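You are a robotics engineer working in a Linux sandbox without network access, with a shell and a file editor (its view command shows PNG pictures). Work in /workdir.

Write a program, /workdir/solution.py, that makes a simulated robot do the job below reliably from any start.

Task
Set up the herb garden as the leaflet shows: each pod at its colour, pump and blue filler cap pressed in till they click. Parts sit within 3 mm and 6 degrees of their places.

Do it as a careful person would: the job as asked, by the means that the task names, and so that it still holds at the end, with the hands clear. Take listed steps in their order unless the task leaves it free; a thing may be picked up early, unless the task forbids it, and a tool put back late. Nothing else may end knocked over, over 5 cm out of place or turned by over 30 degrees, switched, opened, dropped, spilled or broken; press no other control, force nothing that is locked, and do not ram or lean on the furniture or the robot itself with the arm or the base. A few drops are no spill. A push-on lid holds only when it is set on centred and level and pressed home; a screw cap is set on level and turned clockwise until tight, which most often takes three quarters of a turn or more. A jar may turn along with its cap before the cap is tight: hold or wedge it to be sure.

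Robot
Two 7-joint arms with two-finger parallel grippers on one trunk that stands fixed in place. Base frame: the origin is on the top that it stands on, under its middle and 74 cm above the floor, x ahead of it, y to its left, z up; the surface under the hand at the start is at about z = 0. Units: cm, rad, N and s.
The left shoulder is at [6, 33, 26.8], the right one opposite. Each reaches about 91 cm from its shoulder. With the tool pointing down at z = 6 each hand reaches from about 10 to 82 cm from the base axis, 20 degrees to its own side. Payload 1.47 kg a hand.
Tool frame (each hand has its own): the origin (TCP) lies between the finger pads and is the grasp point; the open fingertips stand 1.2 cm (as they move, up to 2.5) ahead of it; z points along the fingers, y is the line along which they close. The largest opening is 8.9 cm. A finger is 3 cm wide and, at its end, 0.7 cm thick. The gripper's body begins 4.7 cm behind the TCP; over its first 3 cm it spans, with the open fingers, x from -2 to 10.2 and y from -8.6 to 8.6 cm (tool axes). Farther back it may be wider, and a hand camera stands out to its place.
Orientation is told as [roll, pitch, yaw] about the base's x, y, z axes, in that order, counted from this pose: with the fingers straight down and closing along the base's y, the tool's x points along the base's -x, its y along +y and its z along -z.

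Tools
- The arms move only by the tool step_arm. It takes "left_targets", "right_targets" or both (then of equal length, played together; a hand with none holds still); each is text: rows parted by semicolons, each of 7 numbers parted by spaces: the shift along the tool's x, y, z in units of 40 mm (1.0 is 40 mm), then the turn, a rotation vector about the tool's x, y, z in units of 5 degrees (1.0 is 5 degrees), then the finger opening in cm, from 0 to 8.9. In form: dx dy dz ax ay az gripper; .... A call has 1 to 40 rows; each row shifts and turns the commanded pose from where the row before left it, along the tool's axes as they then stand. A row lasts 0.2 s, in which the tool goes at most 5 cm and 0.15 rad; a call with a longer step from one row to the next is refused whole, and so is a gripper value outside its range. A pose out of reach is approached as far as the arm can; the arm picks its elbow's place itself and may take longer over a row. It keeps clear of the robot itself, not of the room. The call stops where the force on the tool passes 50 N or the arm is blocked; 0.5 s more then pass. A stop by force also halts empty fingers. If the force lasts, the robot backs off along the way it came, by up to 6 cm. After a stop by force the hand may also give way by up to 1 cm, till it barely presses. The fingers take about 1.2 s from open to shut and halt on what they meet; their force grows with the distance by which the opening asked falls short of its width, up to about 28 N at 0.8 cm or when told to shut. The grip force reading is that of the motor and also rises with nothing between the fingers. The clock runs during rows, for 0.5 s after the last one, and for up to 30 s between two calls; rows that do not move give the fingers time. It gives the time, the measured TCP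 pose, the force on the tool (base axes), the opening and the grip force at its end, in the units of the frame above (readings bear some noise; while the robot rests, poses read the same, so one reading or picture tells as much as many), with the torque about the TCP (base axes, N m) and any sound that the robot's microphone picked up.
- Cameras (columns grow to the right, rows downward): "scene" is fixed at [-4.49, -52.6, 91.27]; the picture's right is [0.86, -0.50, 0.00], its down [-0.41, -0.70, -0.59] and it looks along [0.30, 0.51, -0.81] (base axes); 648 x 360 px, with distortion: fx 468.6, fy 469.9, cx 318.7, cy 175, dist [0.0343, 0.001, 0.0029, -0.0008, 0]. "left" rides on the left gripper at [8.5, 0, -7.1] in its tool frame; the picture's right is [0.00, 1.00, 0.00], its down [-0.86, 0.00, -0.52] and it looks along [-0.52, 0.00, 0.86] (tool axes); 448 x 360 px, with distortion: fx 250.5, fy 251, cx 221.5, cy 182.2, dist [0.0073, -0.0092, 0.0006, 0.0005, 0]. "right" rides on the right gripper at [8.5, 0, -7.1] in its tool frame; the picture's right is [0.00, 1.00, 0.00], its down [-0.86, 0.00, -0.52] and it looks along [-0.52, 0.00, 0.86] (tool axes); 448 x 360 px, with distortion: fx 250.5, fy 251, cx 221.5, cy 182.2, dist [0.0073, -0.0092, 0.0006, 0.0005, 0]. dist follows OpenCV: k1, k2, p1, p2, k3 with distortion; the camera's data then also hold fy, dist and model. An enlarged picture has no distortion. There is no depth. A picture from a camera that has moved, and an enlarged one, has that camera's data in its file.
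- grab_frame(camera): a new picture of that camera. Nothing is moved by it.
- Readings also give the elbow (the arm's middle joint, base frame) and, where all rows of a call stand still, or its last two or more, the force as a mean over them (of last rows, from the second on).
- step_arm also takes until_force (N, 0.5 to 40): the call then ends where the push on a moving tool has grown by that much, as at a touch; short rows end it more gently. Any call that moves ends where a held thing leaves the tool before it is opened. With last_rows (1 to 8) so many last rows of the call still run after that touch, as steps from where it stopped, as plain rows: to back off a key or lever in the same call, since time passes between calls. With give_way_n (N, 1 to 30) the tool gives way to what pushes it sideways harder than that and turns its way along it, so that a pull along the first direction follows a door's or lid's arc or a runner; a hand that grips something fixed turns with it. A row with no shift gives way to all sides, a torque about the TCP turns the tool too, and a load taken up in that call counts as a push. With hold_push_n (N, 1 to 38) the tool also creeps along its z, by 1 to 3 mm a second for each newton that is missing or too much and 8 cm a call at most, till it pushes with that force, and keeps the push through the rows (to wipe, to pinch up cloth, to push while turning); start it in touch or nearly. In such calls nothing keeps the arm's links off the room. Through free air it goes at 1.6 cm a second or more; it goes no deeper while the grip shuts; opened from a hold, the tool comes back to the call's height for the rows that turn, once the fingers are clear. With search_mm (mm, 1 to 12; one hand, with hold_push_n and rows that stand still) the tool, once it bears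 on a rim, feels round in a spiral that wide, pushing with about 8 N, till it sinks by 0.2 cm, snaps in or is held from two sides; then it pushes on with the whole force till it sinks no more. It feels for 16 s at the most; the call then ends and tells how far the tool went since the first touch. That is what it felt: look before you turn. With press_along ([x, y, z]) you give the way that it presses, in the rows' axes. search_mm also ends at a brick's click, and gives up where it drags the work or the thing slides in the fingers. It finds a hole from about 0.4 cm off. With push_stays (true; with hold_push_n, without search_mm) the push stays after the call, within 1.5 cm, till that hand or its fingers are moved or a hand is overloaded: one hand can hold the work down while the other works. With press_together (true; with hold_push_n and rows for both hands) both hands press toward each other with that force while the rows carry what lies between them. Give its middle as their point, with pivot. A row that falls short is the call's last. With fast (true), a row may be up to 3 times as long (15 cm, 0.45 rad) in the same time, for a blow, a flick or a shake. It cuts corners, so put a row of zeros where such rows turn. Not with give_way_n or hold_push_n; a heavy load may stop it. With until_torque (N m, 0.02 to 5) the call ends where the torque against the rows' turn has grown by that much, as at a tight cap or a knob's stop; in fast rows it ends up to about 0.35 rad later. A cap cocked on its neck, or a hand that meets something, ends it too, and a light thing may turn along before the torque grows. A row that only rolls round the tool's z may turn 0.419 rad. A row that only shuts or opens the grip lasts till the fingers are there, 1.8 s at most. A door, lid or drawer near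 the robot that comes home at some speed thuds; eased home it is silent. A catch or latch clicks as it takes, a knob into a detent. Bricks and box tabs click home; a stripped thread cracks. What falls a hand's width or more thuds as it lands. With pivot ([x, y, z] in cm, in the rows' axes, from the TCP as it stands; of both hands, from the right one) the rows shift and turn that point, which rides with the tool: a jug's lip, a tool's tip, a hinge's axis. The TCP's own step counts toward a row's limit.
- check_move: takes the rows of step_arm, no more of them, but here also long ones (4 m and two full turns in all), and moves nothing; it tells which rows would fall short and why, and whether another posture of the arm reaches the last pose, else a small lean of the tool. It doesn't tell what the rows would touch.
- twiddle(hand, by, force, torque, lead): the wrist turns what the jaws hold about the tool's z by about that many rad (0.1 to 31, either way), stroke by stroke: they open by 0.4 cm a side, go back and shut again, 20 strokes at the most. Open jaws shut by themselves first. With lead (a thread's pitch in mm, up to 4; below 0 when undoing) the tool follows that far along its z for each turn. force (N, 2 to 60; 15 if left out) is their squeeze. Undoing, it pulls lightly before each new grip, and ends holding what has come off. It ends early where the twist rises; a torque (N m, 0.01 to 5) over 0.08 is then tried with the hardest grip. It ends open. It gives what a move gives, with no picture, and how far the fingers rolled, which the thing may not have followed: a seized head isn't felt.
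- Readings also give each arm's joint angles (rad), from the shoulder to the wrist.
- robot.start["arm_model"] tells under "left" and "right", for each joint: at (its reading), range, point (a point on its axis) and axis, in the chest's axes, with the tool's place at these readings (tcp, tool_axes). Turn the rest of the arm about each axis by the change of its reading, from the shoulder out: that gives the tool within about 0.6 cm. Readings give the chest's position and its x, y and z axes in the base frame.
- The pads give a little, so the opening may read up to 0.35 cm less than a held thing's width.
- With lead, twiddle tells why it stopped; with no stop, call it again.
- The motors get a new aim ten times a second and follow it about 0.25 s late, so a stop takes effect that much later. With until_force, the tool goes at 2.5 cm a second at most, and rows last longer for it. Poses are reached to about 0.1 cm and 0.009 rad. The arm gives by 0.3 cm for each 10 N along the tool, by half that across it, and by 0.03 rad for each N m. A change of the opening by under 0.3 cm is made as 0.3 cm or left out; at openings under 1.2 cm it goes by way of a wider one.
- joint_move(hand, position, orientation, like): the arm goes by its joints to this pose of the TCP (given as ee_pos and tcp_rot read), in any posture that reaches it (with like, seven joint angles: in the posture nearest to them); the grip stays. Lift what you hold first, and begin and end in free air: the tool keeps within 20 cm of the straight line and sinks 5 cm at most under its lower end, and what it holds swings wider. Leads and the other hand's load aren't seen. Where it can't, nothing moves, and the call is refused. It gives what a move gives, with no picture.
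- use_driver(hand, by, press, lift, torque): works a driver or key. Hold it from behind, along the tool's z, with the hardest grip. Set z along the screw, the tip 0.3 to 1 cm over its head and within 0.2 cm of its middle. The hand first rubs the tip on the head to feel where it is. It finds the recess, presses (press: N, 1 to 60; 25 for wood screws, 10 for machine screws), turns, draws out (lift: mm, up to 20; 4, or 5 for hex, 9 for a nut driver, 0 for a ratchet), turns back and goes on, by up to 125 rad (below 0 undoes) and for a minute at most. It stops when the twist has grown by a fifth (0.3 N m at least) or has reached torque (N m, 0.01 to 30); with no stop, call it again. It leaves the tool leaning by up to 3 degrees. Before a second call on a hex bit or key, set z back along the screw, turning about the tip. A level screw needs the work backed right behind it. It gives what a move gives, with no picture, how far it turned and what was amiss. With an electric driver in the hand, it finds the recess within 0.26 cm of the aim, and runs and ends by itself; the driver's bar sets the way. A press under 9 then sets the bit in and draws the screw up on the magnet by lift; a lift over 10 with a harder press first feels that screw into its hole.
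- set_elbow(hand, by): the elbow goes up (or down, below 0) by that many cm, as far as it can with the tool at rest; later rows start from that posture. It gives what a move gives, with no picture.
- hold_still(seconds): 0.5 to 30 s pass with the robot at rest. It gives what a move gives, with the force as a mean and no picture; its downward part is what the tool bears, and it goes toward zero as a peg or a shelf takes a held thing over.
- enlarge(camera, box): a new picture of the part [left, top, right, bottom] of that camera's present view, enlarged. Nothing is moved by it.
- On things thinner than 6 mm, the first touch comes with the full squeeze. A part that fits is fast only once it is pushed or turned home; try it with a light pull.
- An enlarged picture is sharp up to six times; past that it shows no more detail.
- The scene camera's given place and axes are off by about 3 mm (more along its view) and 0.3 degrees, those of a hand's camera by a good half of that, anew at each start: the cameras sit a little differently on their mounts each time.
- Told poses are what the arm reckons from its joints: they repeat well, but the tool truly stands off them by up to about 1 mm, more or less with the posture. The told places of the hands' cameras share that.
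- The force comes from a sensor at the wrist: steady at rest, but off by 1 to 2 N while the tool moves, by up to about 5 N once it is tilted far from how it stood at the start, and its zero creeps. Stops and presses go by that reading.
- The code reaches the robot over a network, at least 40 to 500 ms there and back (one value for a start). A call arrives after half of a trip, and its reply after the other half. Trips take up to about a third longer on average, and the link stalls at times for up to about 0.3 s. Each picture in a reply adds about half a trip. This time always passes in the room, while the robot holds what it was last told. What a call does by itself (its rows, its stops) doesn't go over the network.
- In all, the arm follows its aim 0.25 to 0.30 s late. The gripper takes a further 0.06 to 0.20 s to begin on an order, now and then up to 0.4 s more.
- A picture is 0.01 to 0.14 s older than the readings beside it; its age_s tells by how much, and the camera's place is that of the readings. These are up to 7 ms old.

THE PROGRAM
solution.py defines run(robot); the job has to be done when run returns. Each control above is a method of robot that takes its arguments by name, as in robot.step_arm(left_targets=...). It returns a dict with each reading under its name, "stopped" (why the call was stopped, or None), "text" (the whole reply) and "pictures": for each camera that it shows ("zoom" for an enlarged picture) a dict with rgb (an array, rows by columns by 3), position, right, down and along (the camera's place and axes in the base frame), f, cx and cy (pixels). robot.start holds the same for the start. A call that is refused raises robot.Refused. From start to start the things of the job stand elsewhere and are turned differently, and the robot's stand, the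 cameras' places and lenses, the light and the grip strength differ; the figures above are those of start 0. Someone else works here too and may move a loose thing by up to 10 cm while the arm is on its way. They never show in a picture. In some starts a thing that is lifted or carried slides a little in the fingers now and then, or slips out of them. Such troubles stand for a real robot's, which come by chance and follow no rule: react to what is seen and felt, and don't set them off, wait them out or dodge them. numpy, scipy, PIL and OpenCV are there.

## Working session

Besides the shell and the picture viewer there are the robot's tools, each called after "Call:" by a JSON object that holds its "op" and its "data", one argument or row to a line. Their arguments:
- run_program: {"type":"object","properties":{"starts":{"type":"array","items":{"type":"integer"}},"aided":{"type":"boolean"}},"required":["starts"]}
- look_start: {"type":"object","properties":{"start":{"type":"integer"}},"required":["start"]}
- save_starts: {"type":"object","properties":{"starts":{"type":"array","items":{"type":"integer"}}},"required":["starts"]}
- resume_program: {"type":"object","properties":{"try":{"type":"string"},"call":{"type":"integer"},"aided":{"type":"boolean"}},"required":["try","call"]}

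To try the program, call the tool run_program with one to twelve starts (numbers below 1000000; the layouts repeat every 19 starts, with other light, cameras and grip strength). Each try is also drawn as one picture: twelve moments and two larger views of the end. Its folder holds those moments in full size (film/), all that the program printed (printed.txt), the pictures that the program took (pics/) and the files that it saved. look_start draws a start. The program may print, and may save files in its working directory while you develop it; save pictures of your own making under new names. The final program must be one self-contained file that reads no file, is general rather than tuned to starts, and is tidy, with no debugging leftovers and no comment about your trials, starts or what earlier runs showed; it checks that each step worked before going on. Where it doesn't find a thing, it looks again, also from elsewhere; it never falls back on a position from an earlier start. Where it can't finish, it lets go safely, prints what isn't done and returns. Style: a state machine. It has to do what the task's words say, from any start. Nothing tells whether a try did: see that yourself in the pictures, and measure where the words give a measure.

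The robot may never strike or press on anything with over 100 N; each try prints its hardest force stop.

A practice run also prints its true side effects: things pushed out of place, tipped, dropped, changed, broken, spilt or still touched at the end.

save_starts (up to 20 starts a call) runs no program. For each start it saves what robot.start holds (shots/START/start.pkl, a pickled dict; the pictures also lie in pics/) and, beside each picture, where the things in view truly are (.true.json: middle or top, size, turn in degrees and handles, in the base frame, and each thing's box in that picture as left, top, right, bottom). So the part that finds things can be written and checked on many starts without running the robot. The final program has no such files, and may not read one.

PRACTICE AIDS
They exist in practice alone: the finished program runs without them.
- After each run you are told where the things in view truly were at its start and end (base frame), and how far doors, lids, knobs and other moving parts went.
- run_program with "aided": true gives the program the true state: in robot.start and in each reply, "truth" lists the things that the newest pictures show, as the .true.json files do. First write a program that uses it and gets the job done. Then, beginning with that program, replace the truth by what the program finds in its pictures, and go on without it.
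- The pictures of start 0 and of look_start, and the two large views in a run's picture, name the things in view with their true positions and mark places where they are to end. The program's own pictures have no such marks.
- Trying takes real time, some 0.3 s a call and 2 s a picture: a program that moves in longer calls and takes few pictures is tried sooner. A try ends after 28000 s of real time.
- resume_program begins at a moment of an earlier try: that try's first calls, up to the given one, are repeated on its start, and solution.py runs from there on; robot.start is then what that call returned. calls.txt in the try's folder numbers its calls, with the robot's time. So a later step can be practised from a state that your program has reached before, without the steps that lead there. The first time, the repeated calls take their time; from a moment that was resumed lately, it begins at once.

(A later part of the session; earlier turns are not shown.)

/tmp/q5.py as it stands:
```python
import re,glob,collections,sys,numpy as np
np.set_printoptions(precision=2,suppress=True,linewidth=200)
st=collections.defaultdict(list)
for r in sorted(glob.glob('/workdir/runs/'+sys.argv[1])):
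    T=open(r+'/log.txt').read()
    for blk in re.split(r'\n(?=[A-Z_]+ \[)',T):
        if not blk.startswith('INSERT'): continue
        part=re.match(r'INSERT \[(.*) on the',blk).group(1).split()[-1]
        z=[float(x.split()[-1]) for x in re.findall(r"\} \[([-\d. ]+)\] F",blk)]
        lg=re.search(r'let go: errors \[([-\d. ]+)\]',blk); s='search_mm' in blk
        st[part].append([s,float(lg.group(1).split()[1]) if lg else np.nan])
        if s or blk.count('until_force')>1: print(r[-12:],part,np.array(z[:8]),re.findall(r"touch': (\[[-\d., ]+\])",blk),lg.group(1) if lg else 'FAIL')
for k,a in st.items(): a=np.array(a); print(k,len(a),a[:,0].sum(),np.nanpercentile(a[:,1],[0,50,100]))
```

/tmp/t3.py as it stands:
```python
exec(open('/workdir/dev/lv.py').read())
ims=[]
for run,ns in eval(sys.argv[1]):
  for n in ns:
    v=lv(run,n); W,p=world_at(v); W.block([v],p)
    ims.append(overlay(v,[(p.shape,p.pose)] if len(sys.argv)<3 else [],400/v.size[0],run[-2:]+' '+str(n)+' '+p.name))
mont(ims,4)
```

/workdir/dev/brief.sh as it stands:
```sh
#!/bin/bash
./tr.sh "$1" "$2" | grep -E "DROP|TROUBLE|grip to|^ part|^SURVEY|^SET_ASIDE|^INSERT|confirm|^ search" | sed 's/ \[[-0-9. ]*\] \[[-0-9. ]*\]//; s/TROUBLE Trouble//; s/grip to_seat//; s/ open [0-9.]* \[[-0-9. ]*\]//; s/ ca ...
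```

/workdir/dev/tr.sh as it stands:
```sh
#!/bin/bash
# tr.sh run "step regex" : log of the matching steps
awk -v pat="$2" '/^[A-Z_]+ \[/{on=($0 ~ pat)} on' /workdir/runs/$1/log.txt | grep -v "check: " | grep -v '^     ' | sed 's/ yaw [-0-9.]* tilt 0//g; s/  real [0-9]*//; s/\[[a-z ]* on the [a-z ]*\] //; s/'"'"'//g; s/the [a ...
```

Call:
{"op": "run_program", "data": {
  "starts": [123,124,125,126]
}}

```text
start 123: the program ran to its end; ended at 958 s after 556 calls; force stops 0; side effects: none; picture: runs/033_start123/film.png
truly, at the start (base frame, cm): herb garden tank middle [35.0, 8.4, 3.6], turned 7.0 degrees; garden deck middle [37.9, 38.9, 2.8], turned -82.0 degrees; green basil pod middle [40.3, -6.8, 3.1], turned -84.0 degrees; seeded peat cone middle [30.4, -8.0, 3.1], turned -74.0 degrees; sprouting dome middle [24.8, -6.1, 2.3], turned -99.0 degrees; purple thyme pod middle [41.0, -12.3, 3.1], turned -84.0 degrees; seeded peat cone middle [35.3, -7.2, 3.1], turned -120.0 degrees; sprouting dome middle [26.1, -14.0, 2.3], turned -84.0 degrees; yellow chives pod middle [41.6, -17.9, 3.1], turned -84.0 degrees; seeded peat cone middle [34.1, -18.8, 3.1], turned -84.0 degrees; sprouting dome middle [26.7, -19.6, 2.3], turned -84.0 degrees; red chilli pod middle [42.2, -23.5, 3.1], turned -84.0 degrees; seeded peat cone middle [34.8, -24.3, 3.1], turned -84.0 degrees; sprouting dome middle [23.6, -31.9, 2.0], turned 72.0 degrees; lamp post middle [28.6, 29.4, 8.0], turned -82.0 degrees; grow lamp hood middle [22.9, 36.7, 3.0], turned -82.0 degrees
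truly, at the end (base frame, cm): herb garden tank middle [35.0, 8.3, 3.6], turned 7.0 degrees; garden deck middle [35.1, 7.2, 8.2], turned 7.0 degrees; green basil pod middle [26.8, 4.5, 7.0], turned -90.0 degrees; sprouting dome middle [44.0, 6.6, 10.0], turned -76.0 degrees; purple thyme pod middle [32.5, 5.2, 7.0], turned -107.0 degrees; seeded peat cone middle [44.1, 6.7, 7.6], turned -112.0 degrees; sprouting dome middle [32.5, 5.2, 10.0], turned -110.0 degrees; red chilli pod middle [44.0, 6.7, 7.0], turned -121.0 degrees; seeded peat cone middle [26.7, 4.6, 7.6], turned -69.0 degrees; sprouting dome middle [26.7, 4.6, 10.0], turned 75.0 degrees; lamp post middle [34.4, 13.1, 12.0], turned 7.0 degrees; grow lamp hood middle [35.0, 8.5, 18.0], turned 7.0 degrees; blue filler cap middle [43.5, 10.9, 8.1], turned 5.0 degrees; garden lamp board middle [29.9, 37.7, 1.4], turned -82.0 degrees
pump on the tank: the fingers missed the pump
pump on the tank: it is not where it was
hood on the post: the hood slipped out of the fingers
The herb garden is set up.

start 124: the program ran to its end; ended at 872 s after 504 calls; force stops 0; side effects: none; picture: runs/033_start124/film.png
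truly, at the start (base frame, cm): herb garden tank middle [28.8, 7.7, 3.6], turned -171.0 degrees; garden deck middle [42.4, 36.1, 2.8], turned -95.0 degrees; green basil pod middle [36.6, -12.1, 3.1], turned -95.0 degrees; seeded peat cone middle [25.6, -23.6, 3.1], turned 5.0 degrees; sprouting dome middle [22.7, -8.1, 2.3], turned 174.0 degrees; purple thyme pod middle [36.1, -17.7, 3.1], turned -95.0 degrees; seeded peat cone middle [30.9, -17.7, 3.1], turned -32.0 degrees; sprouting dome middle [21.5, -14.0, 2.3], turned -149.0 degrees; yellow chives pod middle [35.7, -23.2, 3.1], turned -95.0 degrees; seeded peat cone middle [30.7, -22.0, 3.1], turned -175.0 degrees; sprouting dome middle [20.7, -22.1, 2.3], turned -95.0 degrees; red chilli pod middle [35.2, -28.8, 3.1], turned -95.0 degrees; seeded peat cone middle [27.8, -28.2, 3.1], turned -95.0 degrees; sprouting dome middle [35.4, -37.2, 2.0], turned 5.0 degrees; lamp post middle [31.3, 29.0, 8.0], turned -95.0 degrees; grow lamp hood middle [27.4, 37.3, 3.0], turned -95.0 degrees
truly, at the end (base frame, cm): herb garden tank middle [28.8, 7.7, 3.6], turned -170.0 degrees; garden deck middle [28.6, 8.8, 8.2], turned -170.0 degrees; green basil pod middle [37.0, 11.8, 7.0], turned -86.0 degrees; sprouting dome middle [25.5, 10.0, 10.0], turned -110.0 degrees; purple thyme pod middle [31.1, 10.9, 7.0], turned -89.0 degrees; seeded peat cone middle [25.5, 10.0, 7.6], turned -21.0 degrees; sprouting dome middle [36.9, 11.9, 10.0], turned -157.0 degrees; yellow chives pod middle [25.5, 10.0, 7.0], turned -70.0 degrees; seeded peat cone middle [19.9, 9.0, 7.6], turned -171.0 degrees; sprouting dome middle [19.8, 8.9, 10.0], turned -148.0 degrees; red chilli pod middle [19.8, 8.9, 7.0], turned -112.0 degrees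; seeded peat cone middle [37.0, 11.7, 7.6], turned -87.0 degrees; sprouting dome middle [31.1, 10.8, 10.0], turned 32.0 degrees; lamp post middle [29.6, 3.0, 12.0], turned -170.0 degrees; grow lamp hood middle [28.9, 7.5, 18.0], turned -170.0 degrees; blue filler cap middle [20.5, 4.7, 8.1], turned 35.0 degrees
dome on the red pod: the dome slipped out of the fingers
cap on the deck: the right hand did not get through (stopped in row 14 (right hand): the force on the tool changed by as much as was asked; the commanded pose now lies on the row's line, as far along as the tool got)
The herb garden is set up.

start 125: the program ran to its end; ended at 953 s after 571 calls; force stops 0; side effects: none; picture: runs/033_start125/film.png
truly, at the start (base frame, cm): herb garden tank middle [30.0, -8.5, 3.6], turned -176.0 degrees; garden deck middle [48.9, 33.4, 2.5], turned 30.0 degrees; green basil pod middle [40.9, -21.9, 3.1], turned -89.0 degrees; seeded peat cone middle [33.4, -22.0, 3.1], turned -89.0 degrees; sprouting dome middle [27.3, -20.8, 2.3], turned 57.0 degrees; purple thyme pod middle [41.0, -27.5, 3.1], turned -89.0 degrees; seeded peat cone middle [33.5, -27.6, 3.1], turned -89.0 degrees; sprouting dome middle [26.0, -27.7, 2.3], turned -89.0 degrees; yellow chives pod middle [41.1, -33.1, 3.1], turned -89.0 degrees; seeded peat cone middle [28.3, -33.7, 3.1], turned -45.0 degrees; sprouting dome middle [41.8, -47.0, 2.0], turned -17.0 degrees; red chilli pod middle [41.2, -38.7, 3.1], turned -89.0 degrees; seeded peat cone middle [33.7, -38.8, 3.1], turned -89.0 degrees; sprouting dome middle [21.8, -47.2, 1.9], turned -174.0 degrees; lamp post middle [31.9, 17.6, 8.0], turned -91.0 degrees; grow lamp hood middle [27.4, 25.6, 3.0],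 turned -91.0 degrees
truly, at the end (base frame, cm): herb garden tank middle [30.0, -8.5, 3.6], turned -176.0 degrees; garden deck middle [29.9, -7.4, 8.2], turned -176.0 degrees; green basil pod middle [38.5, -5.1, 7.0], turned -84.0 degrees; seeded peat cone middle [21.2, -6.4, 7.6], turned -84.0 degrees; sprouting dome middle [21.2, -6.5, 10.0], turned 50.0 degrees; purple thyme pod middle [32.7, -5.6, 7.0], turned -102.0 degrees; seeded peat cone middle [26.9, -6.0, 7.6], turned -91.0 degrees; sprouting dome middle [26.9, -6.0, 10.0], turned -51.0 degrees; yellow chives pod middle [26.9, -6.0, 7.0], turned -79.0 degrees; sprouting dome middle [38.5, -5.2, 10.0], turned -10.0 degrees; red chilli pod middle [21.1, -6.5, 7.0], turned -115.0 degrees; seeded peat cone middle [38.4, -5.2, 7.6], turned -87.0 degrees; sprouting dome middle [32.7, -5.6, 10.0], turned 174.0 degrees; lamp post middle [30.3, -13.3, 12.0], turned -176.0 degrees; grow lamp hood middle [30.0, -8.7, 18.0], turned -176.0 degrees; blue filler cap middle [21.4, -10.7, 8.1], turned 140.0 degrees
pump on the tank: the pump slipped out of the fingers
The herb garden is set up.

start 126: the program ran to its end; ended at 814 s after 507 calls; force stops 0; side effects: none; picture: runs/033_start126/film.png
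truly, at the start (base frame, cm): herb garden tank middle [36.3, 1.4, 3.6], turned -88.0 degrees; garden deck middle [40.0, 29.6, 2.8], turned -92.0 degrees; green basil pod middle [36.5, -18.8, 3.1], turned -92.0 degrees; seeded peat cone middle [29.0, -18.6, 3.1], turned -92.0 degrees; sprouting dome middle [18.9, -13.7, 1.9], turned -148.0 degrees; purple thyme pod middle [36.4, -24.4, 3.1], turned -92.0 degrees; seeded peat cone middle [28.9, -24.2, 3.1], turned -92.0 degrees; sprouting dome middle [18.9, -22.2, 2.3], turned 48.0 degrees; yellow chives pod middle [36.2, -30.0, 3.1], turned -92.0 degrees; seeded peat cone middle [25.8, -30.0, 3.1], turned -172.0 degrees; sprouting dome middle [21.2, -29.6, 2.3], turned -92.0 degrees; red chilli pod middle [36.0, -35.6, 3.1], turned -92.0 degrees; seeded peat cone middle [28.5, -35.4, 3.1], turned -92.0 degrees; sprouting dome middle [21.0, -35.2, 2.3], turned -92.0 degrees; lamp post middle [29.3, 21.9, 8.0], turned -92.0 degrees; grow lamp hood middle [24.9, 30.1, 3.0], turned -92.0 degrees
truly, at the end (base frame, cm): herb garden tank middle [36.3, 1.4, 3.6], turned -88.0 degrees; garden deck middle [35.1, 1.4, 8.2], turned -88.0 degrees; green basil pod middle [33.2, 10.0, 7.0], turned -92.0 degrees; seeded peat cone middle [33.8, -7.3, 7.6], turned -93.0 degrees; sprouting dome middle [33.2, 10.1, 10.0], turned -149.0 degrees; purple thyme pod middle [33.5, 4.3, 7.0], turned -74.0 degrees; seeded peat cone middle [33.6, -1.5, 7.6], turned -92.0 degrees; sprouting dome middle [33.5, 4.2, 10.0], turned 2.0 degrees; yellow chives pod middle [33.6, -1.4, 7.0], turned -93.0 degrees; seeded peat cone middle [33.5, 4.3, 7.6], turned -170.0 degrees; sprouting dome middle [33.6, -1.4, 10.0], turned -78.0 degrees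; red chilli pod middle [33.8, -7.3, 7.0], turned -88.0 degrees; seeded peat cone middle [33.2, 10.1, 7.6], turned -95.0 degrees; sprouting dome middle [33.8, -7.3, 10.0], turned -134.0 degrees; lamp post middle [41.1, 1.6, 12.0], turned -88.0 degrees; grow lamp hood middle [36.5, 1.4, 18.0], turned -88.0 degrees
The herb garden is set up.
```

```bash
cd /workdir/dev; ./tr.sh 033_start124 "cap on" | head -42; ./brief.sh 033_start123 "hood|pump"; grep -h -E "leant" /workdir/runs/033*/log.txt | cut -c1-160; OMP_NUM_THREADS=1 python /tmp/q5.py "033*" | head -n -8
```

```text
INSPECT right call 401
 search v84 cap 0.88
 part [ 30.27 -34.22 0.96] y127.9 t0.0 
APPROACH right call 404
 confirm v85 cap True merit 0.69 [-0.03 -0. -0.1 ] [ -0. 0. -132.6] 
 part [ 30.24 -34.22 0.86] y127.9 t0.0 
 grip to_seat True pitch 0 lean 0 twist 1.84 open 4.4 [0. 0. 2.06] w 2.8 cost 0.0
PICK right call 407
 #409 t710 {until_force: 5.0} [ 30.33 -34.22 5.13] F[-0.6 -0.4 3.1] gap 4.44 STOP | touch {}
 !! TROUBLE Trouble the right hand did not get through (stopped in row 14 (right hand): the force on the tool changed by as much as was asked; the commanded pose now lies
RECOVER right call 409
INSPECT right call 410
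 search v86 cap 0.85
 part [ 32.5 -32.14 0.88] y-3.5 t0.0 
APPROACH right call 413
 confirm v87 cap True merit 0.69 [ 0.04 -0.02 -0.02] [ 0. -0. 1.5] 
 part [ 32.54 -32.16 0.87] y-3.5 t0.0 
 grip to_seat True pitch 0 lean 0 twist 0.89 open 4.4 [0. 0. 2.06] w 2.8 cost 0.0
PICK right call 416
 gap 2.76 F before [0. 0.1 0.7] after [0. 0. 0.6]
AIM right call 422
 follow v88 deck True merit 0.74 [-0.02 -0.07 0. ] [0. 0. 0.1]
 in hand v89 True merit 0.68 [ 0.01 -0. 0.1 ] [ 0.3 2.1 -0.1]
 tank [28.58 8.89 -0. ] y-170.3 t0.0 | part 
ALIGN right call 428
 in hand v90 True merit 0.59 [-0.06 -0. 0.02] [-0.7 -4.7 -0.1]
 adjust v90 deck rate 0.44 [ 0.02 -0.01 0. ] [ 0. 0. -0.1] 
 tank [28.59 8.88 -0. ] y-170.4 t0.0 | part 
INSERT right call 430
 #432 t745 {until_force: 5.0} [20.56 4.62 10.68] F[-0.3 -0.1 2.4] gap 2.76 STOP | touch {}
 #433 t747 {hold_push_n: 14} [20.56 4.7 10.52] F[-3. -3.7 14.3] gap 2.76 | {heard: snap}
 #434 t749 {hold_push_n: 2} [20.46 4.61 10.54] F[0.3 3.2 0.3] gap 2.76 | 
 let go: errors [0.01 0. 0.01] F [0.3 3.2 0.3]
 #435 t750 {} [20.46 4.61 10.54] F[ 0. -0.1 0.9] gap 4.35 | 
 #436 t752 {} [20.62 4.27 17.53] F[ 0.4 -0.1 0.7] gap 4.35 | 
CHECK right call 436
 adjust v91 deck rate 0.98 [0.03 0.01 0. ] [0. 0. 0.] 
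 seated v91 merit 0.8 
SURVEY right 0|search v3 tank 0.55|search v3 leaflet 1.20|search v3 deck 0.70|search v3 hood 0.51|search v3 lamp board 0.81|search v3 green pod 0.38|search v3 purple pod 0.43|search v3 yellow pod 0.42|search v3 red pod 0.39|search v3 pod board 1.24|search v3 cap 0.39|search v3 pump 0.43|search v3 post 0.62|search v3 cone 0.47|search v3 cone 0.45|search v3 cone 0.45|search v3 cone 0.43|search v3 dome 0.43|search v3 dome 0.39|search v3 dome 0.38|search v3 dome 0.38|search v4 pump 0.81|search v5 pump 0.49|part [21.61 56.53 1.76] y-41.5 t94.9 |confirm v6 pump True merit 0.64 |part [21.65 56.35 1.47] y-37.6 t92.9 |False pitch 90 lean 3 twist -0.06 w 4.0 cost 3.7|!!  the fingers missed the pump|search v7 pump 0.09|!!  it is not where it was|SURVEY left 39|search v8 pump 0.48|search v9 pump 0.77|search v10 pump 0.70|part [28.77 57.24 1.49] y-36.1 t92.8 |confirm v11 pump True merit 0.77 |part [28.77 57.27 1.46] y-35.7 t92.7 |False pitch 75 lean 18 twist 0.18 w 4.0 cost 2.6|SET_ASIDE left 58|search v13 pump 0.51|search v14 pump 0.54|part [38.27 17.48 1.58] y-170.3 t92.5 |confirm v15 pump True merit 0.33 |part [38.29 17.58 1.42] y-173.9 t90.4 |False pitch 60 lean 30 twist 1.70 w 4.0 cost 2.2|SET_ASIDE left 79|search v17 pump 0.75|part [51.99 44.1 0.25] y37.2 t0.0 |confirm v18 pump True merit 0.68 |part [52.01 44.12 0.05] y36.8 t0.0 |True pitch 0 lean 0 twist 1.98 w 4.0 cost 0.0|INSERT left 108|search v102 hood 0.54|part [27.17 37.27 1.15] y-81.5 t2.5 |confirm v103 hood True merit 0.56 |part [27.24 37.27 1.48] y-81.6 t0.0 |True pitch 0 lean 0 twist -1.62 w 2.2 cost 0.0|!! TROUBLE Slipped the hood slipped out of the fingers|SURVEY left 515|search v104 hood 0.55|search v105 hood 0.45|part [32.18 37.57 0.95] y-89.6 t4.7 |confirm v106 hood True merit 0.64 |part [32.16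 37.56 0.85] y-89.6 t5.1 |True pitch 0 lean 5 twist -1.73 w 2.2 cost 0.0|INSERT left 540|
033_start123 deck [11.44 11.43 11.52 10.89] [] 0.   0.07 0.  
033_start124 dome [12.51 11.79 11.8  11.79 18.8 ] ['[-0.17, -0.32, -0.66]'] 0.25 0.07 0.03
```

Call:
{"op": "run_program", "data": {
  "starts": [127,128,129,130]
}}

```text
start 127: the program ran to its end; ended at 784 s after 499 calls; force stops 0; side effects: none; picture: runs/034_start127/film.png
truly, at the start (base frame, cm): herb garden tank middle [29.4, -0.2, 3.6], turned -72.0 degrees; garden deck middle [42.3, 27.4, 2.8], turned -93.0 degrees; green basil pod middle [38.2, -21.0, 3.1], turned -93.0 degrees; seeded peat cone middle [26.8, -20.5, 3.1], turned -23.0 degrees; sprouting dome middle [21.5, -19.3, 2.3], turned -92.0 degrees; purple thyme pod middle [37.9, -26.5, 3.1], turned -93.0 degrees; seeded peat cone middle [30.4, -26.2, 3.1], turned -93.0 degrees; sprouting dome middle [22.9, -25.9, 2.3], turned -93.0 degrees; yellow chives pod middle [37.7, -32.1, 3.1], turned -93.0 degrees; seeded peat cone middle [30.2, -31.8, 3.1], turned -93.0 degrees; sprouting dome middle [22.7, -31.5, 2.3], turned -93.0 degrees; red chilli pod middle [37.4, -37.7, 3.1], turned -93.0 degrees; seeded peat cone middle [24.7, -37.0, 3.1], turned -155.0 degrees; sprouting dome middle [36.7, -46.4, 1.9], turned 123.0 degrees; lamp post middle [31.5, 19.9, 8.0], turned -93.0 degrees; grow lamp hood middle [27.2, 28.1, 3.0], turned -93.0 degrees
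truly, at the end (base frame, cm): herb garden tank middle [29.4, -0.2, 3.6], turned -72.0 degrees; garden deck middle [28.3, -0.6, 8.2], turned -72.0 degrees; green basil pod middle [24.2, 7.2, 7.0], turned -89.0 degrees; seeded peat cone middle [26.0, 1.5, 7.6], turned 22.0 degrees; sprouting dome middle [27.8, -3.8, 10.0], turned -115.0 degrees; purple thyme pod middle [26.0, 1.6, 7.0], turned -57.0 degrees; seeded peat cone middle [29.5, -9.4, 7.6], turned -98.0 degrees; sprouting dome middle [29.5, -9.5, 10.0], turned -104.0 degrees; yellow chives pod middle [27.7, -3.8, 7.0], turned -88.0 degrees; seeded peat cone middle [27.7, -3.9, 7.6], turned -92.0 degrees; sprouting dome middle [26.0, 1.6, 10.0], turned -179.0 degrees; red chilli pod middle [29.5, -9.4, 7.0], turned -88.0 degrees; seeded peat cone middle [24.2, 7.3, 7.6], turned -151.0 degrees; sprouting dome middle [24.2, 7.2, 10.0], turned 131.0 degrees; lamp post middle [34.0, 1.2, 12.0], turned -72.0 degrees; grow lamp hood middle [29.6, -0.2, 18.0], turned -72.0 degrees
cone on the purple pod: the fingers missed the cone
cone on the purple pod: it is not where it was
The herb garden is set up.

start 128: the program ran to its end; ended at 798 s after 474 calls; force stops 0; side effects: none; picture: runs/034_start128/film.png
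truly, at the start (base frame, cm): herb garden tank middle [30.6, -0.4, 3.6], turned 142.0 degrees; garden deck middle [45.0, 26.7, 2.8], turned -96.0 degrees; green basil pod middle [39.8, -21.0, 3.1], turned -93.0 degrees; seeded peat cone middle [32.4, -20.5, 3.1], turned -93.0 degrees; sprouting dome middle [21.9, -45.3, 2.0], turned 104.0 degrees; purple thyme pod middle [39.5, -26.6, 3.1], turned -93.0 degrees; seeded peat cone middle [32.0, -26.1, 3.1], turned -93.0 degrees; sprouting dome middle [23.6, -21.0, 2.3], turned 101.0 degrees; yellow chives pod middle [39.2, -32.2, 3.1], turned -93.0 degrees; seeded peat cone middle [31.7, -31.7, 3.1], turned -93.0 degrees; sprouting dome middle [24.2, -31.3, 2.3], turned -93.0 degrees; red chilli pod middle [38.9, -37.7, 3.1], turned -93.0 degrees; seeded peat cone middle [31.4, -37.3, 3.1], turned -93.0 degrees; sprouting dome middle [32.3, -44.1, 2.3], turned 81.0 degrees; lamp post middle [33.8, 19.7, 8.0], turned -96.0 degrees; grow lamp hood middle [30.0, 28.1, 3.0], turned -96.0 degrees
truly, at the end (base frame, cm): herb garden tank middle [30.6, -0.4, 3.6], turned 142.0 degrees; garden deck middle [31.3, 0.6, 8.2], turned 142.0 degrees; green basil pod middle [39.1, -3.5, 7.0], turned -100.0 degrees; seeded peat cone middle [34.7, 0.1, 7.6], turned -99.0 degrees; sprouting dome middle [34.5, 0.0, 10.0], turned 47.0 degrees; purple thyme pod middle [34.6, 0.0, 7.0], turned -25.0 degrees; seeded peat cone middle [30.1, 3.7, 7.6], turned -97.0 degrees; sprouting dome middle [39.1, -3.5, 10.0], turned 92.0 degrees; yellow chives pod middle [30.0, 3.7, 7.0], turned -91.0 degrees; seeded peat cone middle [25.3, 7.2, 7.6], turned -102.0 degrees; sprouting dome middle [25.4, 7.1, 10.0], turned -98.0 degrees; red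 chilli pod middle [25.4, 7.2, 7.0], turned -68.0 degrees; seeded peat cone middle [39.2, -3.5, 7.6], turned -106.0 degrees; sprouting dome middle [30.0, 3.7, 10.0], turned 84.0 degrees; lamp post middle [27.6, -4.2, 12.0], turned -38.0 degrees; grow lamp hood middle [30.5, -0.6, 18.0], turned 142.0 degrees
The herb garden is set up.

start 129: the program ran to its end; ended at 795 s after 475 calls; force stops 0; side effects: none; picture: runs/034_start129/film.png
truly, at the start (base frame, cm): herb garden tank middle [27.8, 6.2, 3.6], turned 168.0 degrees; garden deck middle [39.3, 32.2, 2.8], turned -84.0 degrees; green basil pod middle [37.8, -17.4, 3.1], turned -89.0 degrees; seeded peat cone middle [27.7, -18.3, 3.1], turned -175.0 degrees; sprouting dome middle [18.2, -14.5, 1.9], turned -21.0 degrees; purple thyme pod middle [37.9, -23.0, 3.1], turned -89.0 degrees; seeded peat cone middle [30.4, -23.1, 3.1], turned -89.0 degrees; sprouting dome middle [22.2, -35.1, 2.3], turned 122.0 degrees; yellow chives pod middle [38.0, -28.6, 3.1], turned -89.0 degrees; seeded peat cone middle [33.1, -27.5, 3.1], turned -48.0 degrees; sprouting dome middle [23.0, -28.8, 2.3], turned -89.0 degrees; red chilli pod middle [38.1, -34.2, 3.1], turned -89.0 degrees; seeded peat cone middle [30.6, -34.3, 3.1], turned -89.0 degrees; sprouting dome middle [39.6, -42.2, 2.1], turned 11.0 degrees; lamp post middle [29.8, 23.1, 8.0], turned -84.0 degrees; grow lamp hood middle [24.3, 30.6, 3.0], turned -84.0 degrees
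truly, at the end (base frame, cm): herb garden tank middle [27.8, 6.2, 3.6], turned 168.0 degrees; garden deck middle [28.0, 7.5, 8.2], turned 168.0 degrees; green basil pod middle [36.9, 7.2, 7.0], turned -87.0 degrees; sprouting dome middle [31.2, 8.4, 10.0], turned -28.0 degrees; purple thyme pod middle [31.2, 8.4, 7.0], turned -131.0 degrees; seeded peat cone middle [19.8, 11.0, 7.6], turned -91.0 degrees; sprouting dome middle [25.5, 9.8, 10.0], turned 119.0 degrees; yellow chives pod middle [25.5, 9.7, 7.0], turned -95.0 degrees; seeded peat cone middle [25.5, 9.7, 7.6], turned -64.0 degrees; sprouting dome middle [19.9, 10.9, 10.0], turned -91.0 degrees; red chilli pod middle [19.9, 10.9, 7.0], turned -60.0 degrees; seeded peat cone middle [36.9, 7.3, 7.6], turned -84.0 degrees; sprouting dome middle [36.8, 7.2, 10.0], turned 34.0 degrees; lamp post middle [26.9, 1.5, 12.0], turned -12.0 degrees; grow lamp hood middle [27.8, 6.0, 18.0], turned 168.0 degrees; blue filler cap middle [19.0, 6.6, 8.1], turned 17.0 degrees
The herb garden is set up.

start 130: the program ran to its end; ended at 973 s after 493 calls; force stops 0; side effects: none; picture: runs/034_start130/film.png
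truly, at the start (base frame, cm): herb garden tank middle [37.7, 6.8, 3.6], turned 76.0 degrees; garden deck middle [46.5, 40.9, 2.6], turned 160.0 degrees; green basil pod middle [38.2, -12.7, 3.1], turned -90.0 degrees; seeded peat cone middle [30.7, -12.6, 3.1], turned -90.0 degrees; sprouting dome middle [20.3, -8.9, 2.0], turned -38.0 degrees; purple thyme pod middle [38.2, -18.3, 3.1], turned -90.0 degrees; seeded peat cone middle [28.3, -17.7, 3.1], turned -2.0 degrees; sprouting dome middle [23.2, -18.2, 2.3], turned -90.0 degrees; yellow chives pod middle [38.2, -23.9, 3.1], turned -90.0 degrees; seeded peat cone middle [26.1, -13.4, 3.1], turned -176.0 degrees; sprouting dome middle [20.0, -37.2, 2.0], turned -78.0 degrees; red chilli pod middle [38.2, -29.5, 3.1], turned -90.0 degrees; seeded peat cone middle [30.7, -29.4, 3.1], turned -90.0 degrees; sprouting dome middle [24.8, -28.2, 2.3], turned 130.0 degrees; lamp post middle [29.9, 27.9, 8.0], turned -90.0 degrees; grow lamp hood middle [25.3, 35.9, 3.0], turned -90.0 degrees
truly, at the end (base frame, cm): herb garden tank middle [37.7, 6.8, 3.6], turned 76.0 degrees; garden deck middle [38.9, 6.5, 8.2], turned 76.0 degrees; green basil pod middle [38.4, -2.3, 7.0], turned -89.0 degrees; seeded peat cone middle [41.2, 8.8, 7.6], turned -74.0 degrees; sprouting dome middle [38.3, -2.3, 10.0], turned -37.0 degrees; purple thyme pod middle [39.8, 3.4, 7.0], turned -80.0 degrees; seeded peat cone middle [42.5, 14.6, 7.6], turned -3.0 degrees; sprouting dome middle [42.5, 14.6, 10.0], turned -90.0 degrees; yellow chives pod middle [41.2, 8.9, 7.0], turned -119.0 degrees; seeded peat cone middle [39.9, 3.3, 7.6], turned -158.0 degrees; sprouting dome middle [39.7, 3.4, 10.0], turned -97.0 degrees; red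 chilli pod middle [42.6, 14.6, 7.0], turned -88.0 degrees; seeded peat cone middle [38.3, -2.2, 7.6], turned -85.0 degrees; sprouting dome middle [41.2, 8.9, 10.0], turned 144.0 degrees; lamp post middle [33.0, 8.0, 12.0], turned -104.0 degrees; grow lamp hood middle [37.5, 6.8, 18.0], turned 76.0 degrees
The herb garden is set up.
```

Call:
{"op": "run_program", "data": {
  "starts": [131,132,133,134]
}}

```text
start 131: the program ran to its end; ended at 993 s after 541 calls; force stops 0; side effects: none; picture: runs/035_start131/film.png
truly, at the start (base frame, cm): herb garden tank middle [40.1, 11.8, 3.6], turned -69.0 degrees; garden deck middle [42.4, 40.7, 2.8], turned -89.0 degrees; green basil pod middle [41.6, -7.9, 3.1], turned -89.0 degrees; seeded peat cone middle [37.0, -8.8, 3.1], turned 87.0 degrees; sprouting dome middle [29.1, -6.0, 2.3], turned -83.0 degrees; purple thyme pod middle [41.7, -13.5, 3.1], turned -89.0 degrees; seeded peat cone middle [34.2, -13.7, 3.1], turned -89.0 degrees; sprouting dome middle [26.7, -13.9, 2.3], turned -89.0 degrees; yellow chives pod middle [41.8, -19.1, 3.1], turned -89.0 degrees; seeded peat cone middle [36.6, -17.9, 3.1], turned 98.0 degrees; sprouting dome middle [26.0, -22.2, 2.3], turned -92.0 degrees; red chilli pod middle [42.0, -24.7, 3.1], turned -89.0 degrees; seeded peat cone middle [34.5, -24.9, 3.1], turned -89.0 degrees; sprouting dome middle [42.7, -31.7, 2.3], turned 133.0 degrees; lamp post middle [32.1, 32.4, 8.0], turned -89.0 degrees; grow lamp hood middle [27.3, 40.3, 3.0], turned -89.0 degrees
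truly, at the end (base frame, cm): herb garden tank middle [40.2, 11.9, 3.6], turned -69.0 degrees; garden deck middle [39.1, 11.5, 8.2], turned -68.0 degrees; green basil pod middle [34.4, 19.0, 7.0], turned -83.0 degrees; sprouting dome middle [38.7, 8.3, 10.0], turned -133.0 degrees; sprouting dome middle [40.9, 2.8, 10.0], turned -94.0 degrees; sprouting dome middle [36.5, 13.5, 10.0], turned -102.0 degrees; seeded peat cone middle [34.4, 19.0, 7.6], turned -96.0 degrees; sprouting dome middle [34.4, 19.0, 10.0], turned 133.0 degrees; lamp post middle [44.7, 13.6, 12.0], turned -69.0 degrees; grow lamp hood middle [40.4, 11.9, 18.0], turned -69.0 degrees; garden pump middle [40.7, 12.1, 3.3], turned -69.0 degrees; blue filler cap middle [44.8, 4.4, 8.1], turned -70.0 degrees; garden lamp board middle [34.4, 40.5, 1.4], turned -89.0 degrees
cone on the red pod: the fingers missed the cone
cone on the red pod: it is not where it was
The herb garden is set up.

start 132: the program ran to its end; ended at 831 s after 500 calls; force stops 0; side effects: none; picture: runs/035_start132/film.png
truly, at the start (base frame, cm): herb garden tank middle [27.7, -0.8, 3.6], turned 77.0 degrees; garden deck middle [40.7, 29.5, 2.8], turned -86.0 degrees; green basil pod middle [39.5, -19.3, 3.1], turned -88.0 degrees; seeded peat cone middle [32.0, -19.6, 3.1], turned -88.0 degrees; sprouting dome middle [19.5, -19.3, 2.0], turned 122.0 degrees; purple thyme pod middle [39.7, -24.9, 3.1], turned -88.0 degrees; seeded peat cone middle [32.2, -25.2, 3.1], turned -88.0 degrees; sprouting dome middle [21.2, -44.0, 1.9], turned -94.0 degrees; yellow chives pod middle [39.9, -30.5, 3.1], turned -88.0 degrees; seeded peat cone middle [32.4, -30.8, 3.1], turned -88.0 degrees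; sprouting dome middle [21.6, -28.4, 2.3], turned 15.0 degrees; red chilli pod middle [40.0, -36.1, 3.1], turned -88.0 degrees; seeded peat cone middle [30.0, -35.5, 3.1], turned 144.0 degrees; sprouting dome middle [25.0, -36.6, 2.3], turned -88.0 degrees; lamp post middle [30.7, 20.8, 8.0], turned -86.0 degrees; grow lamp hood middle [25.6, 28.5, 3.0], turned -86.0 degrees
truly, at the end (base frame, cm): herb garden tank middle [27.6, -0.8, 3.6], turned 77.0 degrees; garden deck middle [28.9, -1.1, 8.2], turned 77.0 degrees; green basil pod middle [28.5, -9.9, 7.0], turned -101.0 degrees; seeded peat cone middle [31.0, 1.3, 7.6], turned -74.0 degrees; sprouting dome middle [28.5, -9.8, 10.0], turned 131.0 degrees; purple thyme pod middle [29.8, -4.3, 7.0], turned -86.0 degrees; seeded peat cone middle [29.7, -4.4, 7.6], turned -83.0 degrees; sprouting dome middle [29.7, -4.3, 10.0], turned 3.0 degrees; yellow chives pod middle [31.1, 1.4, 7.0], turned -117.0 degrees; seeded peat cone middle [32.5, 7.1, 7.6], turned -87.0 degrees; sprouting dome middle [31.1, 1.4, 10.0], turned 11.0 degrees; red chilli pod middle [32.4, 7.0, 7.0], turned -100.0 degrees; seeded peat cone middle [28.5, -9.9, 7.6], turned -56.0 degrees; sprouting dome middle [32.3, 7.1, 10.0], turned -88.0 degrees; lamp post middle [22.9, 0.3, 12.0], turned -103.0 degrees; grow lamp hood middle [27.4, -0.8, 18.0], turned 77.0 degrees
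cone on the green pod: the fingers missed the cone
cone on the green pod: it is not where it was
The herb garden is set up.

start 133: the program ran to its end; ended at 974 s after 591 calls; force stops 0; side effects: none; picture: runs/035_start133/film.png
truly, at the start (base frame, cm): herb garden tank middle [25.1, 4.2, 3.6], turned 179.0 degrees; garden deck middle [39.5, 34.4, 2.8], turned -93.0 degrees; green basil pod middle [34.6, -13.9, 3.1], turned -93.0 degrees; seeded peat cone middle [24.6, -13.7, 3.1], turned 148.0 degrees; sprouting dome middle [14.6, -10.9, 2.0], turned -147.0 degrees; purple thyme pod middle [34.3, -19.5, 3.1], turned -93.0 degrees; seeded peat cone middle [24.3, -19.2, 3.1], turned -101.0 degrees; sprouting dome middle [16.5, -37.9, 2.0], turned 97.0 degrees; yellow chives pod middle [34.0, -25.1, 3.1], turned -93.0 degrees; seeded peat cone middle [29.2, -19.2, 3.1], turned 42.0 degrees; sprouting dome middle [19.0, -24.2, 2.3], turned -93.0 degrees; red chilli pod middle [33.7, -30.7, 3.1], turned -93.0 degrees; seeded peat cone middle [26.2, -30.2, 3.1], turned -93.0 degrees; sprouting dome middle [18.7, -29.8, 2.3], turned -93.0 degrees; lamp post middle [28.6, 27.0, 8.0], turned -93.0 degrees; grow lamp hood middle [24.4, 35.3, 3.0], turned -93.0 degrees
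truly, at the end (base frame, cm): herb garden tank middle [25.1, 4.2, 3.6], turned 179.0 degrees; garden deck middle [25.1, 5.4, 8.2], turned 178.0 degrees; green basil pod middle [33.8, 6.7, 7.0], turned -98.0 degrees; sprouting dome middle [28.1, 7.0, 10.0], turned -153.0 degrees; purple thyme pod middle [28.1, 6.9, 7.0], turned -96.0 degrees; seeded peat cone middle [16.3, 7.4, 7.6], turned -107.0 degrees; sprouting dome middle [33.8, 6.6, 10.0], turned 125.0 degrees; yellow chives pod middle [22.3, 7.1, 7.0], turned -84.0 degrees; seeded peat cone middle [22.2, 7.1, 7.6], turned 38.0 degrees; sprouting dome middle [22.3, 7.0, 10.0], turned -171.0 degrees; red chilli pod middle [16.4, 7.3, 7.0], turned -151.0 degrees; seeded peat cone middle [33.9, 6.7, 7.6], turned -78.0 degrees; sprouting dome middle [16.5, 7.3, 10.0], turned -81.0 degrees; lamp post middle [24.9, -0.7, 12.0], turned -1.0 degrees; grow lamp hood middle [25.0, 4.0, 18.0], turned 179.0 degrees; blue filler cap middle [16.3, 2.9, 8.1], turned 65.0 degrees
pump on the tank: the pump slipped out of the fingers
cone on the purple pod: the fingers missed the cone
cone on the purple pod: it is not where it was
The herb garden is set up.

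start 134: the program ran to its end; ended at 860 s after 465 calls; force stops 0; side effects: none; picture: runs/035_start134/film.png
truly, at the start (base frame, cm): herb garden tank middle [25.8, 15.7, 3.6], turned 34.0 degrees; garden deck middle [37.6, 46.4, 2.8], turned -85.0 degrees; green basil pod middle [39.7, -2.1, 3.1], turned -85.0 degrees; seeded peat cone middle [32.2, -2.7, 3.1], turned -85.0 degrees; sprouting dome middle [26.5, -1.0, 2.3], turned -176.0 degrees; purple thyme pod middle [40.1, -7.7, 3.1], turned -85.0 degrees; seeded peat cone middle [32.7, -8.3, 3.1], turned -85.0 degrees; sprouting dome middle [42.8, -25.1, 2.3], turned 7.0 degrees; yellow chives pod middle [40.6, -13.2, 3.1], turned -85.0 degrees; seeded peat cone middle [27.3, -13.8, 3.1], turned -129.0 degrees; sprouting dome middle [20.7, -12.6, 2.1], turned 120.0 degrees; red chilli pod middle [41.1, -18.8, 3.1], turned -85.0 degrees; seeded peat cone middle [33.6, -19.5, 3.1], turned -85.0 degrees; sprouting dome middle [26.1, -20.1, 2.3], turned -85.0 degrees; lamp post middle [27.8, 37.6, 8.0], turned -85.0 degrees; grow lamp hood middle [22.6, 45.1, 3.0], turned -85.0 degrees
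truly, at the end (base frame, cm): herb garden tank middle [25.2, 16.5, 3.6], turned 32.0 degrees; garden deck middle [20.6, 12.3, 8.7], turned 32.0 degrees; green basil pod middle [19.0, 9.4, 7.6], turned -77.0 degrees; seeded peat cone middle [32.2, -2.7, 3.1], turned -85.0 degrees; sprouting dome middle [26.5, -1.0, 2.3], turned -176.0 degrees; purple thyme pod middle [23.9, 12.4, 7.4], turned -95.0 degrees; seeded peat cone middle [32.7, -8.3, 3.1], turned -85.0 degrees; sprouting dome middle [42.8, -25.1, 2.3], turned 7.0 degrees; yellow chives pod middle [28.8, 15.5, 7.1], turned -37.0 degrees; seeded peat cone middle [27.3, -13.8, 3.1], turned -129.0 degrees; sprouting dome middle [20.7, -12.6, 2.1], turned 120.0 degrees; red chilli pod middle [41.8, -39.0, 1.7], turned -49.0 degrees; seeded peat cone middle [33.6, -19.5, 3.1], turned -85.0 degrees; sprouting dome middle [26.1, -20.1, 2.3], turned -85.0 degrees; lamp post middle [27.8, 37.6, 8.0], turned -85.0 degrees; grow lamp hood middle [22.6, 45.2, 3.0], turned -85.0 degrees
deck on the tank: it does not go in
green pod on the deck: it does not sit right
red pod on the deck: the garden is not where it was
red pod on the deck: the garden is not where it was
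red pod on the deck: the garden is not where it was
red pod on the deck: the garden is not where it was
red pod on the deck: the garden is not where it was
red pod on the deck: the garden is not where it was
red pod on the deck: the garden is not where it was
red pod on the deck: the garden is not where it was
red pod on the deck: the garden is not where it was
red pod on the deck: the garden is not where it was
red pod on the deck: the garden is not where it was
red pod on the deck: the garden is not where it was
red pod on the deck: the red pod slipped out of the fingers
Not done: red pod on the deck; cone on the green pod; cone on the purple pod; cone on the yellow pod; cone on the red pod; dome on the green pod; dome on the purple pod; dome on the yellow pod; dome on the red pod; cap on the deck; post on the tank; hood on the post
```

```bash
cd /workdir/dev; ./tr.sh 035_start134 "deck on|green pod on" | sed 's/ STOP | touch {}/ STOP/' | head -75; OMP_NUM_THREADS=1 python /tmp/t3.py "[('035_start134',range($(grep -m1 -A1 'INSPECT .deck' /workdir/runs/035_start134/log.txt | grep -o 'v[0-9]*' | tr -d v)+1,$(grep -m1 -A1 'INSPECT .deck' /workdir/runs/035_start134/log.txt | grep -o 'v[0-9]*' | tr -d v)+9))]"
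```

```text
INSPECT left call 83
 search v14 deck 0.94
 part [37.58 46.31 1.72] y-85.3 t0.0 
APPROACH left call 86
 confirm v15 deck True merit 0.66 [ 0.02 0.02 -0.11] [-0. -0. 0.] 
 part [37.6 46.32 1.61] y-85.2 t0.0 
 grip to_seat True pitch 0 lean 0 twist 1.27 open 2.8 [0. 0. 1.73] w 1.2 cost 0.0
PICK left call 89
 gap 1.18 F before [0.1 0.4 0.1] after [ 0. 0.1 -1.6]
AIM left call 93
 follow v16 tank True merit 0.61 [-0.07 -0.09 0. ] [-0. -0. -0.2]
 in hand v17 True merit 0.35 [-2.65 -0. -0.16] [-0. 0. -0.1]
 tank [26.42 14.59 -0. ] y33.7 t0.1 | part 
ALIGN left call 100
 in hand v18 True merit 0.44 [ 0. -0.01 0.07] [ 0.1 -1.5 -0.4]
 adjust v18 tank rate 0.90 [-0.01 0. 0. ] [ 0. -0. 0.] 
 tank [26.41 14.59 -0. ] y33.7 t0.1 | part 
INSERT left call 102
 #105 t187 {until_force: 5.0} [23.06 15.18 11.32] F[-0.5 0. -0.5] gap 1.18 STOP
 #108 t191 {until_force: 5.0} [23.07 15.25 11.32] F[ 0.3 0.4 -1.5] gap 1.18 STOP
 #111 t195 {until_force: 5.0} [22.98 15.28 11.07] F[ 0.6 -1.2 -1.5] gap 1.18 STOP
 #114 t199 {until_force: 5.0} [23.15 15.06 11.29] F[-0.7 0.4 0.2] gap 1.18 STOP
 #116 t202 {until_force: 5.0} [22.88 15.14 11.08] F[ 0. 0.2 -1.2] gap 1.18 STOP
 #117 t218 {hold_push_n: 10, search_mm: 4.0} [22.24 16.22 10.99] F[ 1.6 -9.1 6.2] gap 1.26 | {went: [-0.68, 1.07, 0.0]}
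 #118 t220 {hold_push_n: 2} [22.13 16.46 11. ] F[ 3.1 -5.4 0.6] gap 1.26 | 
 !! TROUBLE Trouble it does not go in
RECOVER left call 118
 #119 t222 {} [21.91 16.67 14.76] F[-0.5 -0.1 -1.8] gap 1.26 | 
AIM left call 119
 #121 t225 {} [29.24 8.51 17.03] F[ 0. 0.2 -1.8] gap 1.18 | 
 follow v19 tank True merit 0.68 [-0.62 0.84 0. ] [ 0. 0. -2.]
 in hand v20 True merit 0.32 [ 0.05 -0.05 -0.02] [-0.3 1.1 1.1]
 tank [25.78 15.42 -0. ] y31.7 t0.1 | part 
ALIGN left call 125
 in hand v21 True merit 0.44 [ 0.02 -0.02 0.16] [ 0.4 2.4 -0.2]
 adjust v21 tank rate 0.91 [-0.01 0. 0. ] [-0. 0. -0.1] 
 tank [25.77 15.43 -0. ] y31.7 t0.1 | part 
INSERT left call 127
 #130 t234 {until_force: 5.0} [22.25 16.14 11.43] F[-0.1 0.1 -1.5] gap 1.18 STOP
 #133 t238 {until_force: 5.0} [22.39 16.18 11.12] F[-0.1 -0.2 -1.8] gap 1.18 STOP
 #137 t243 {until_force: 5.0} [22.16 16.13 11.03] F[ 1. -2.6 -1.2] gap 1.18 STOP
 #140 t247 {until_force: 5.0} [22.27 16.03 11.01] F[-0.8 2.1 -1.5] gap 1.18 STOP
 #144 t252 {until_force: 5.0} [22.12 15.94 10.95] F[-0.3 0.4 0. ] gap 1.18 STOP
 let go: errors [0. 0.38 0. ] F [-0.3 0.4 0. ]
CHECK left call 146
 adjust v22 tank rate 0.69 [-0.06 0.23 0. ] [-0. -0. -0.2] 
 seated v22 merit 0.28 
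 seats? [0.07 0.07 0.04]
INSPECT right call 149
 search v23 green pod 1.13
 part [39.72 -1.93 1.02] y-1.6 t0.0 
APPROACH right call 152
 confirm v24 green pod True merit 0.77 [ 0. -0. -0.06] [ 0. -0. 1.6] 
 part [39.72 -1.94 0.96] y-1.6 t0.0 
 grip to_seat True pitch 0 lean 0 twist 0.43 open 5.6 [0. 0. 2.15] w 4.0 cost 0.0
PICK right call 155
 gap 4.0 F before [ 0.2 -0.8 -0.4] after [-0.1 -0.7 -0.9]
AIM right call 161
 follow v25 deck True merit 0.15 [-0.01 -0.04 0. ] [0. 0. 1.6]
 in hand v26 True merit 0.71 [ 0.01 -0.01 0.07] [0.1 0.3 0. ]
 tank [25.65 15.47 -0. ] y32.9 t0.1 | part 
INSERT right call 167
 #170 t294 {until_force: 5.0} [19.21 9.49 10.96] F[-0.5 0.4 0. ] gap 4.0 STOP
 let go: errors [0.08 0.64 0.01] F [-0.5 0.4 0. ]
CHECK right call 172
 adjust v27 deck rate 0.63 [-0.01 -0.16 0. ] [0. 0. 0.1] 
 seated v27 merit None 
 !! TROUBLE Trouble it does not sit right
RECOVER right call 173
INSPECT left call 175
 adjust v28 deck rate 0.61 [0.01 0.06 0. ] [ 0. 0. -0.1] 
 seated v28 merit None 
 search v28 green pod 0.47
 part [19.21 9.28 5.55] y-2.2 t0.0 
APPROACH left call 178
```

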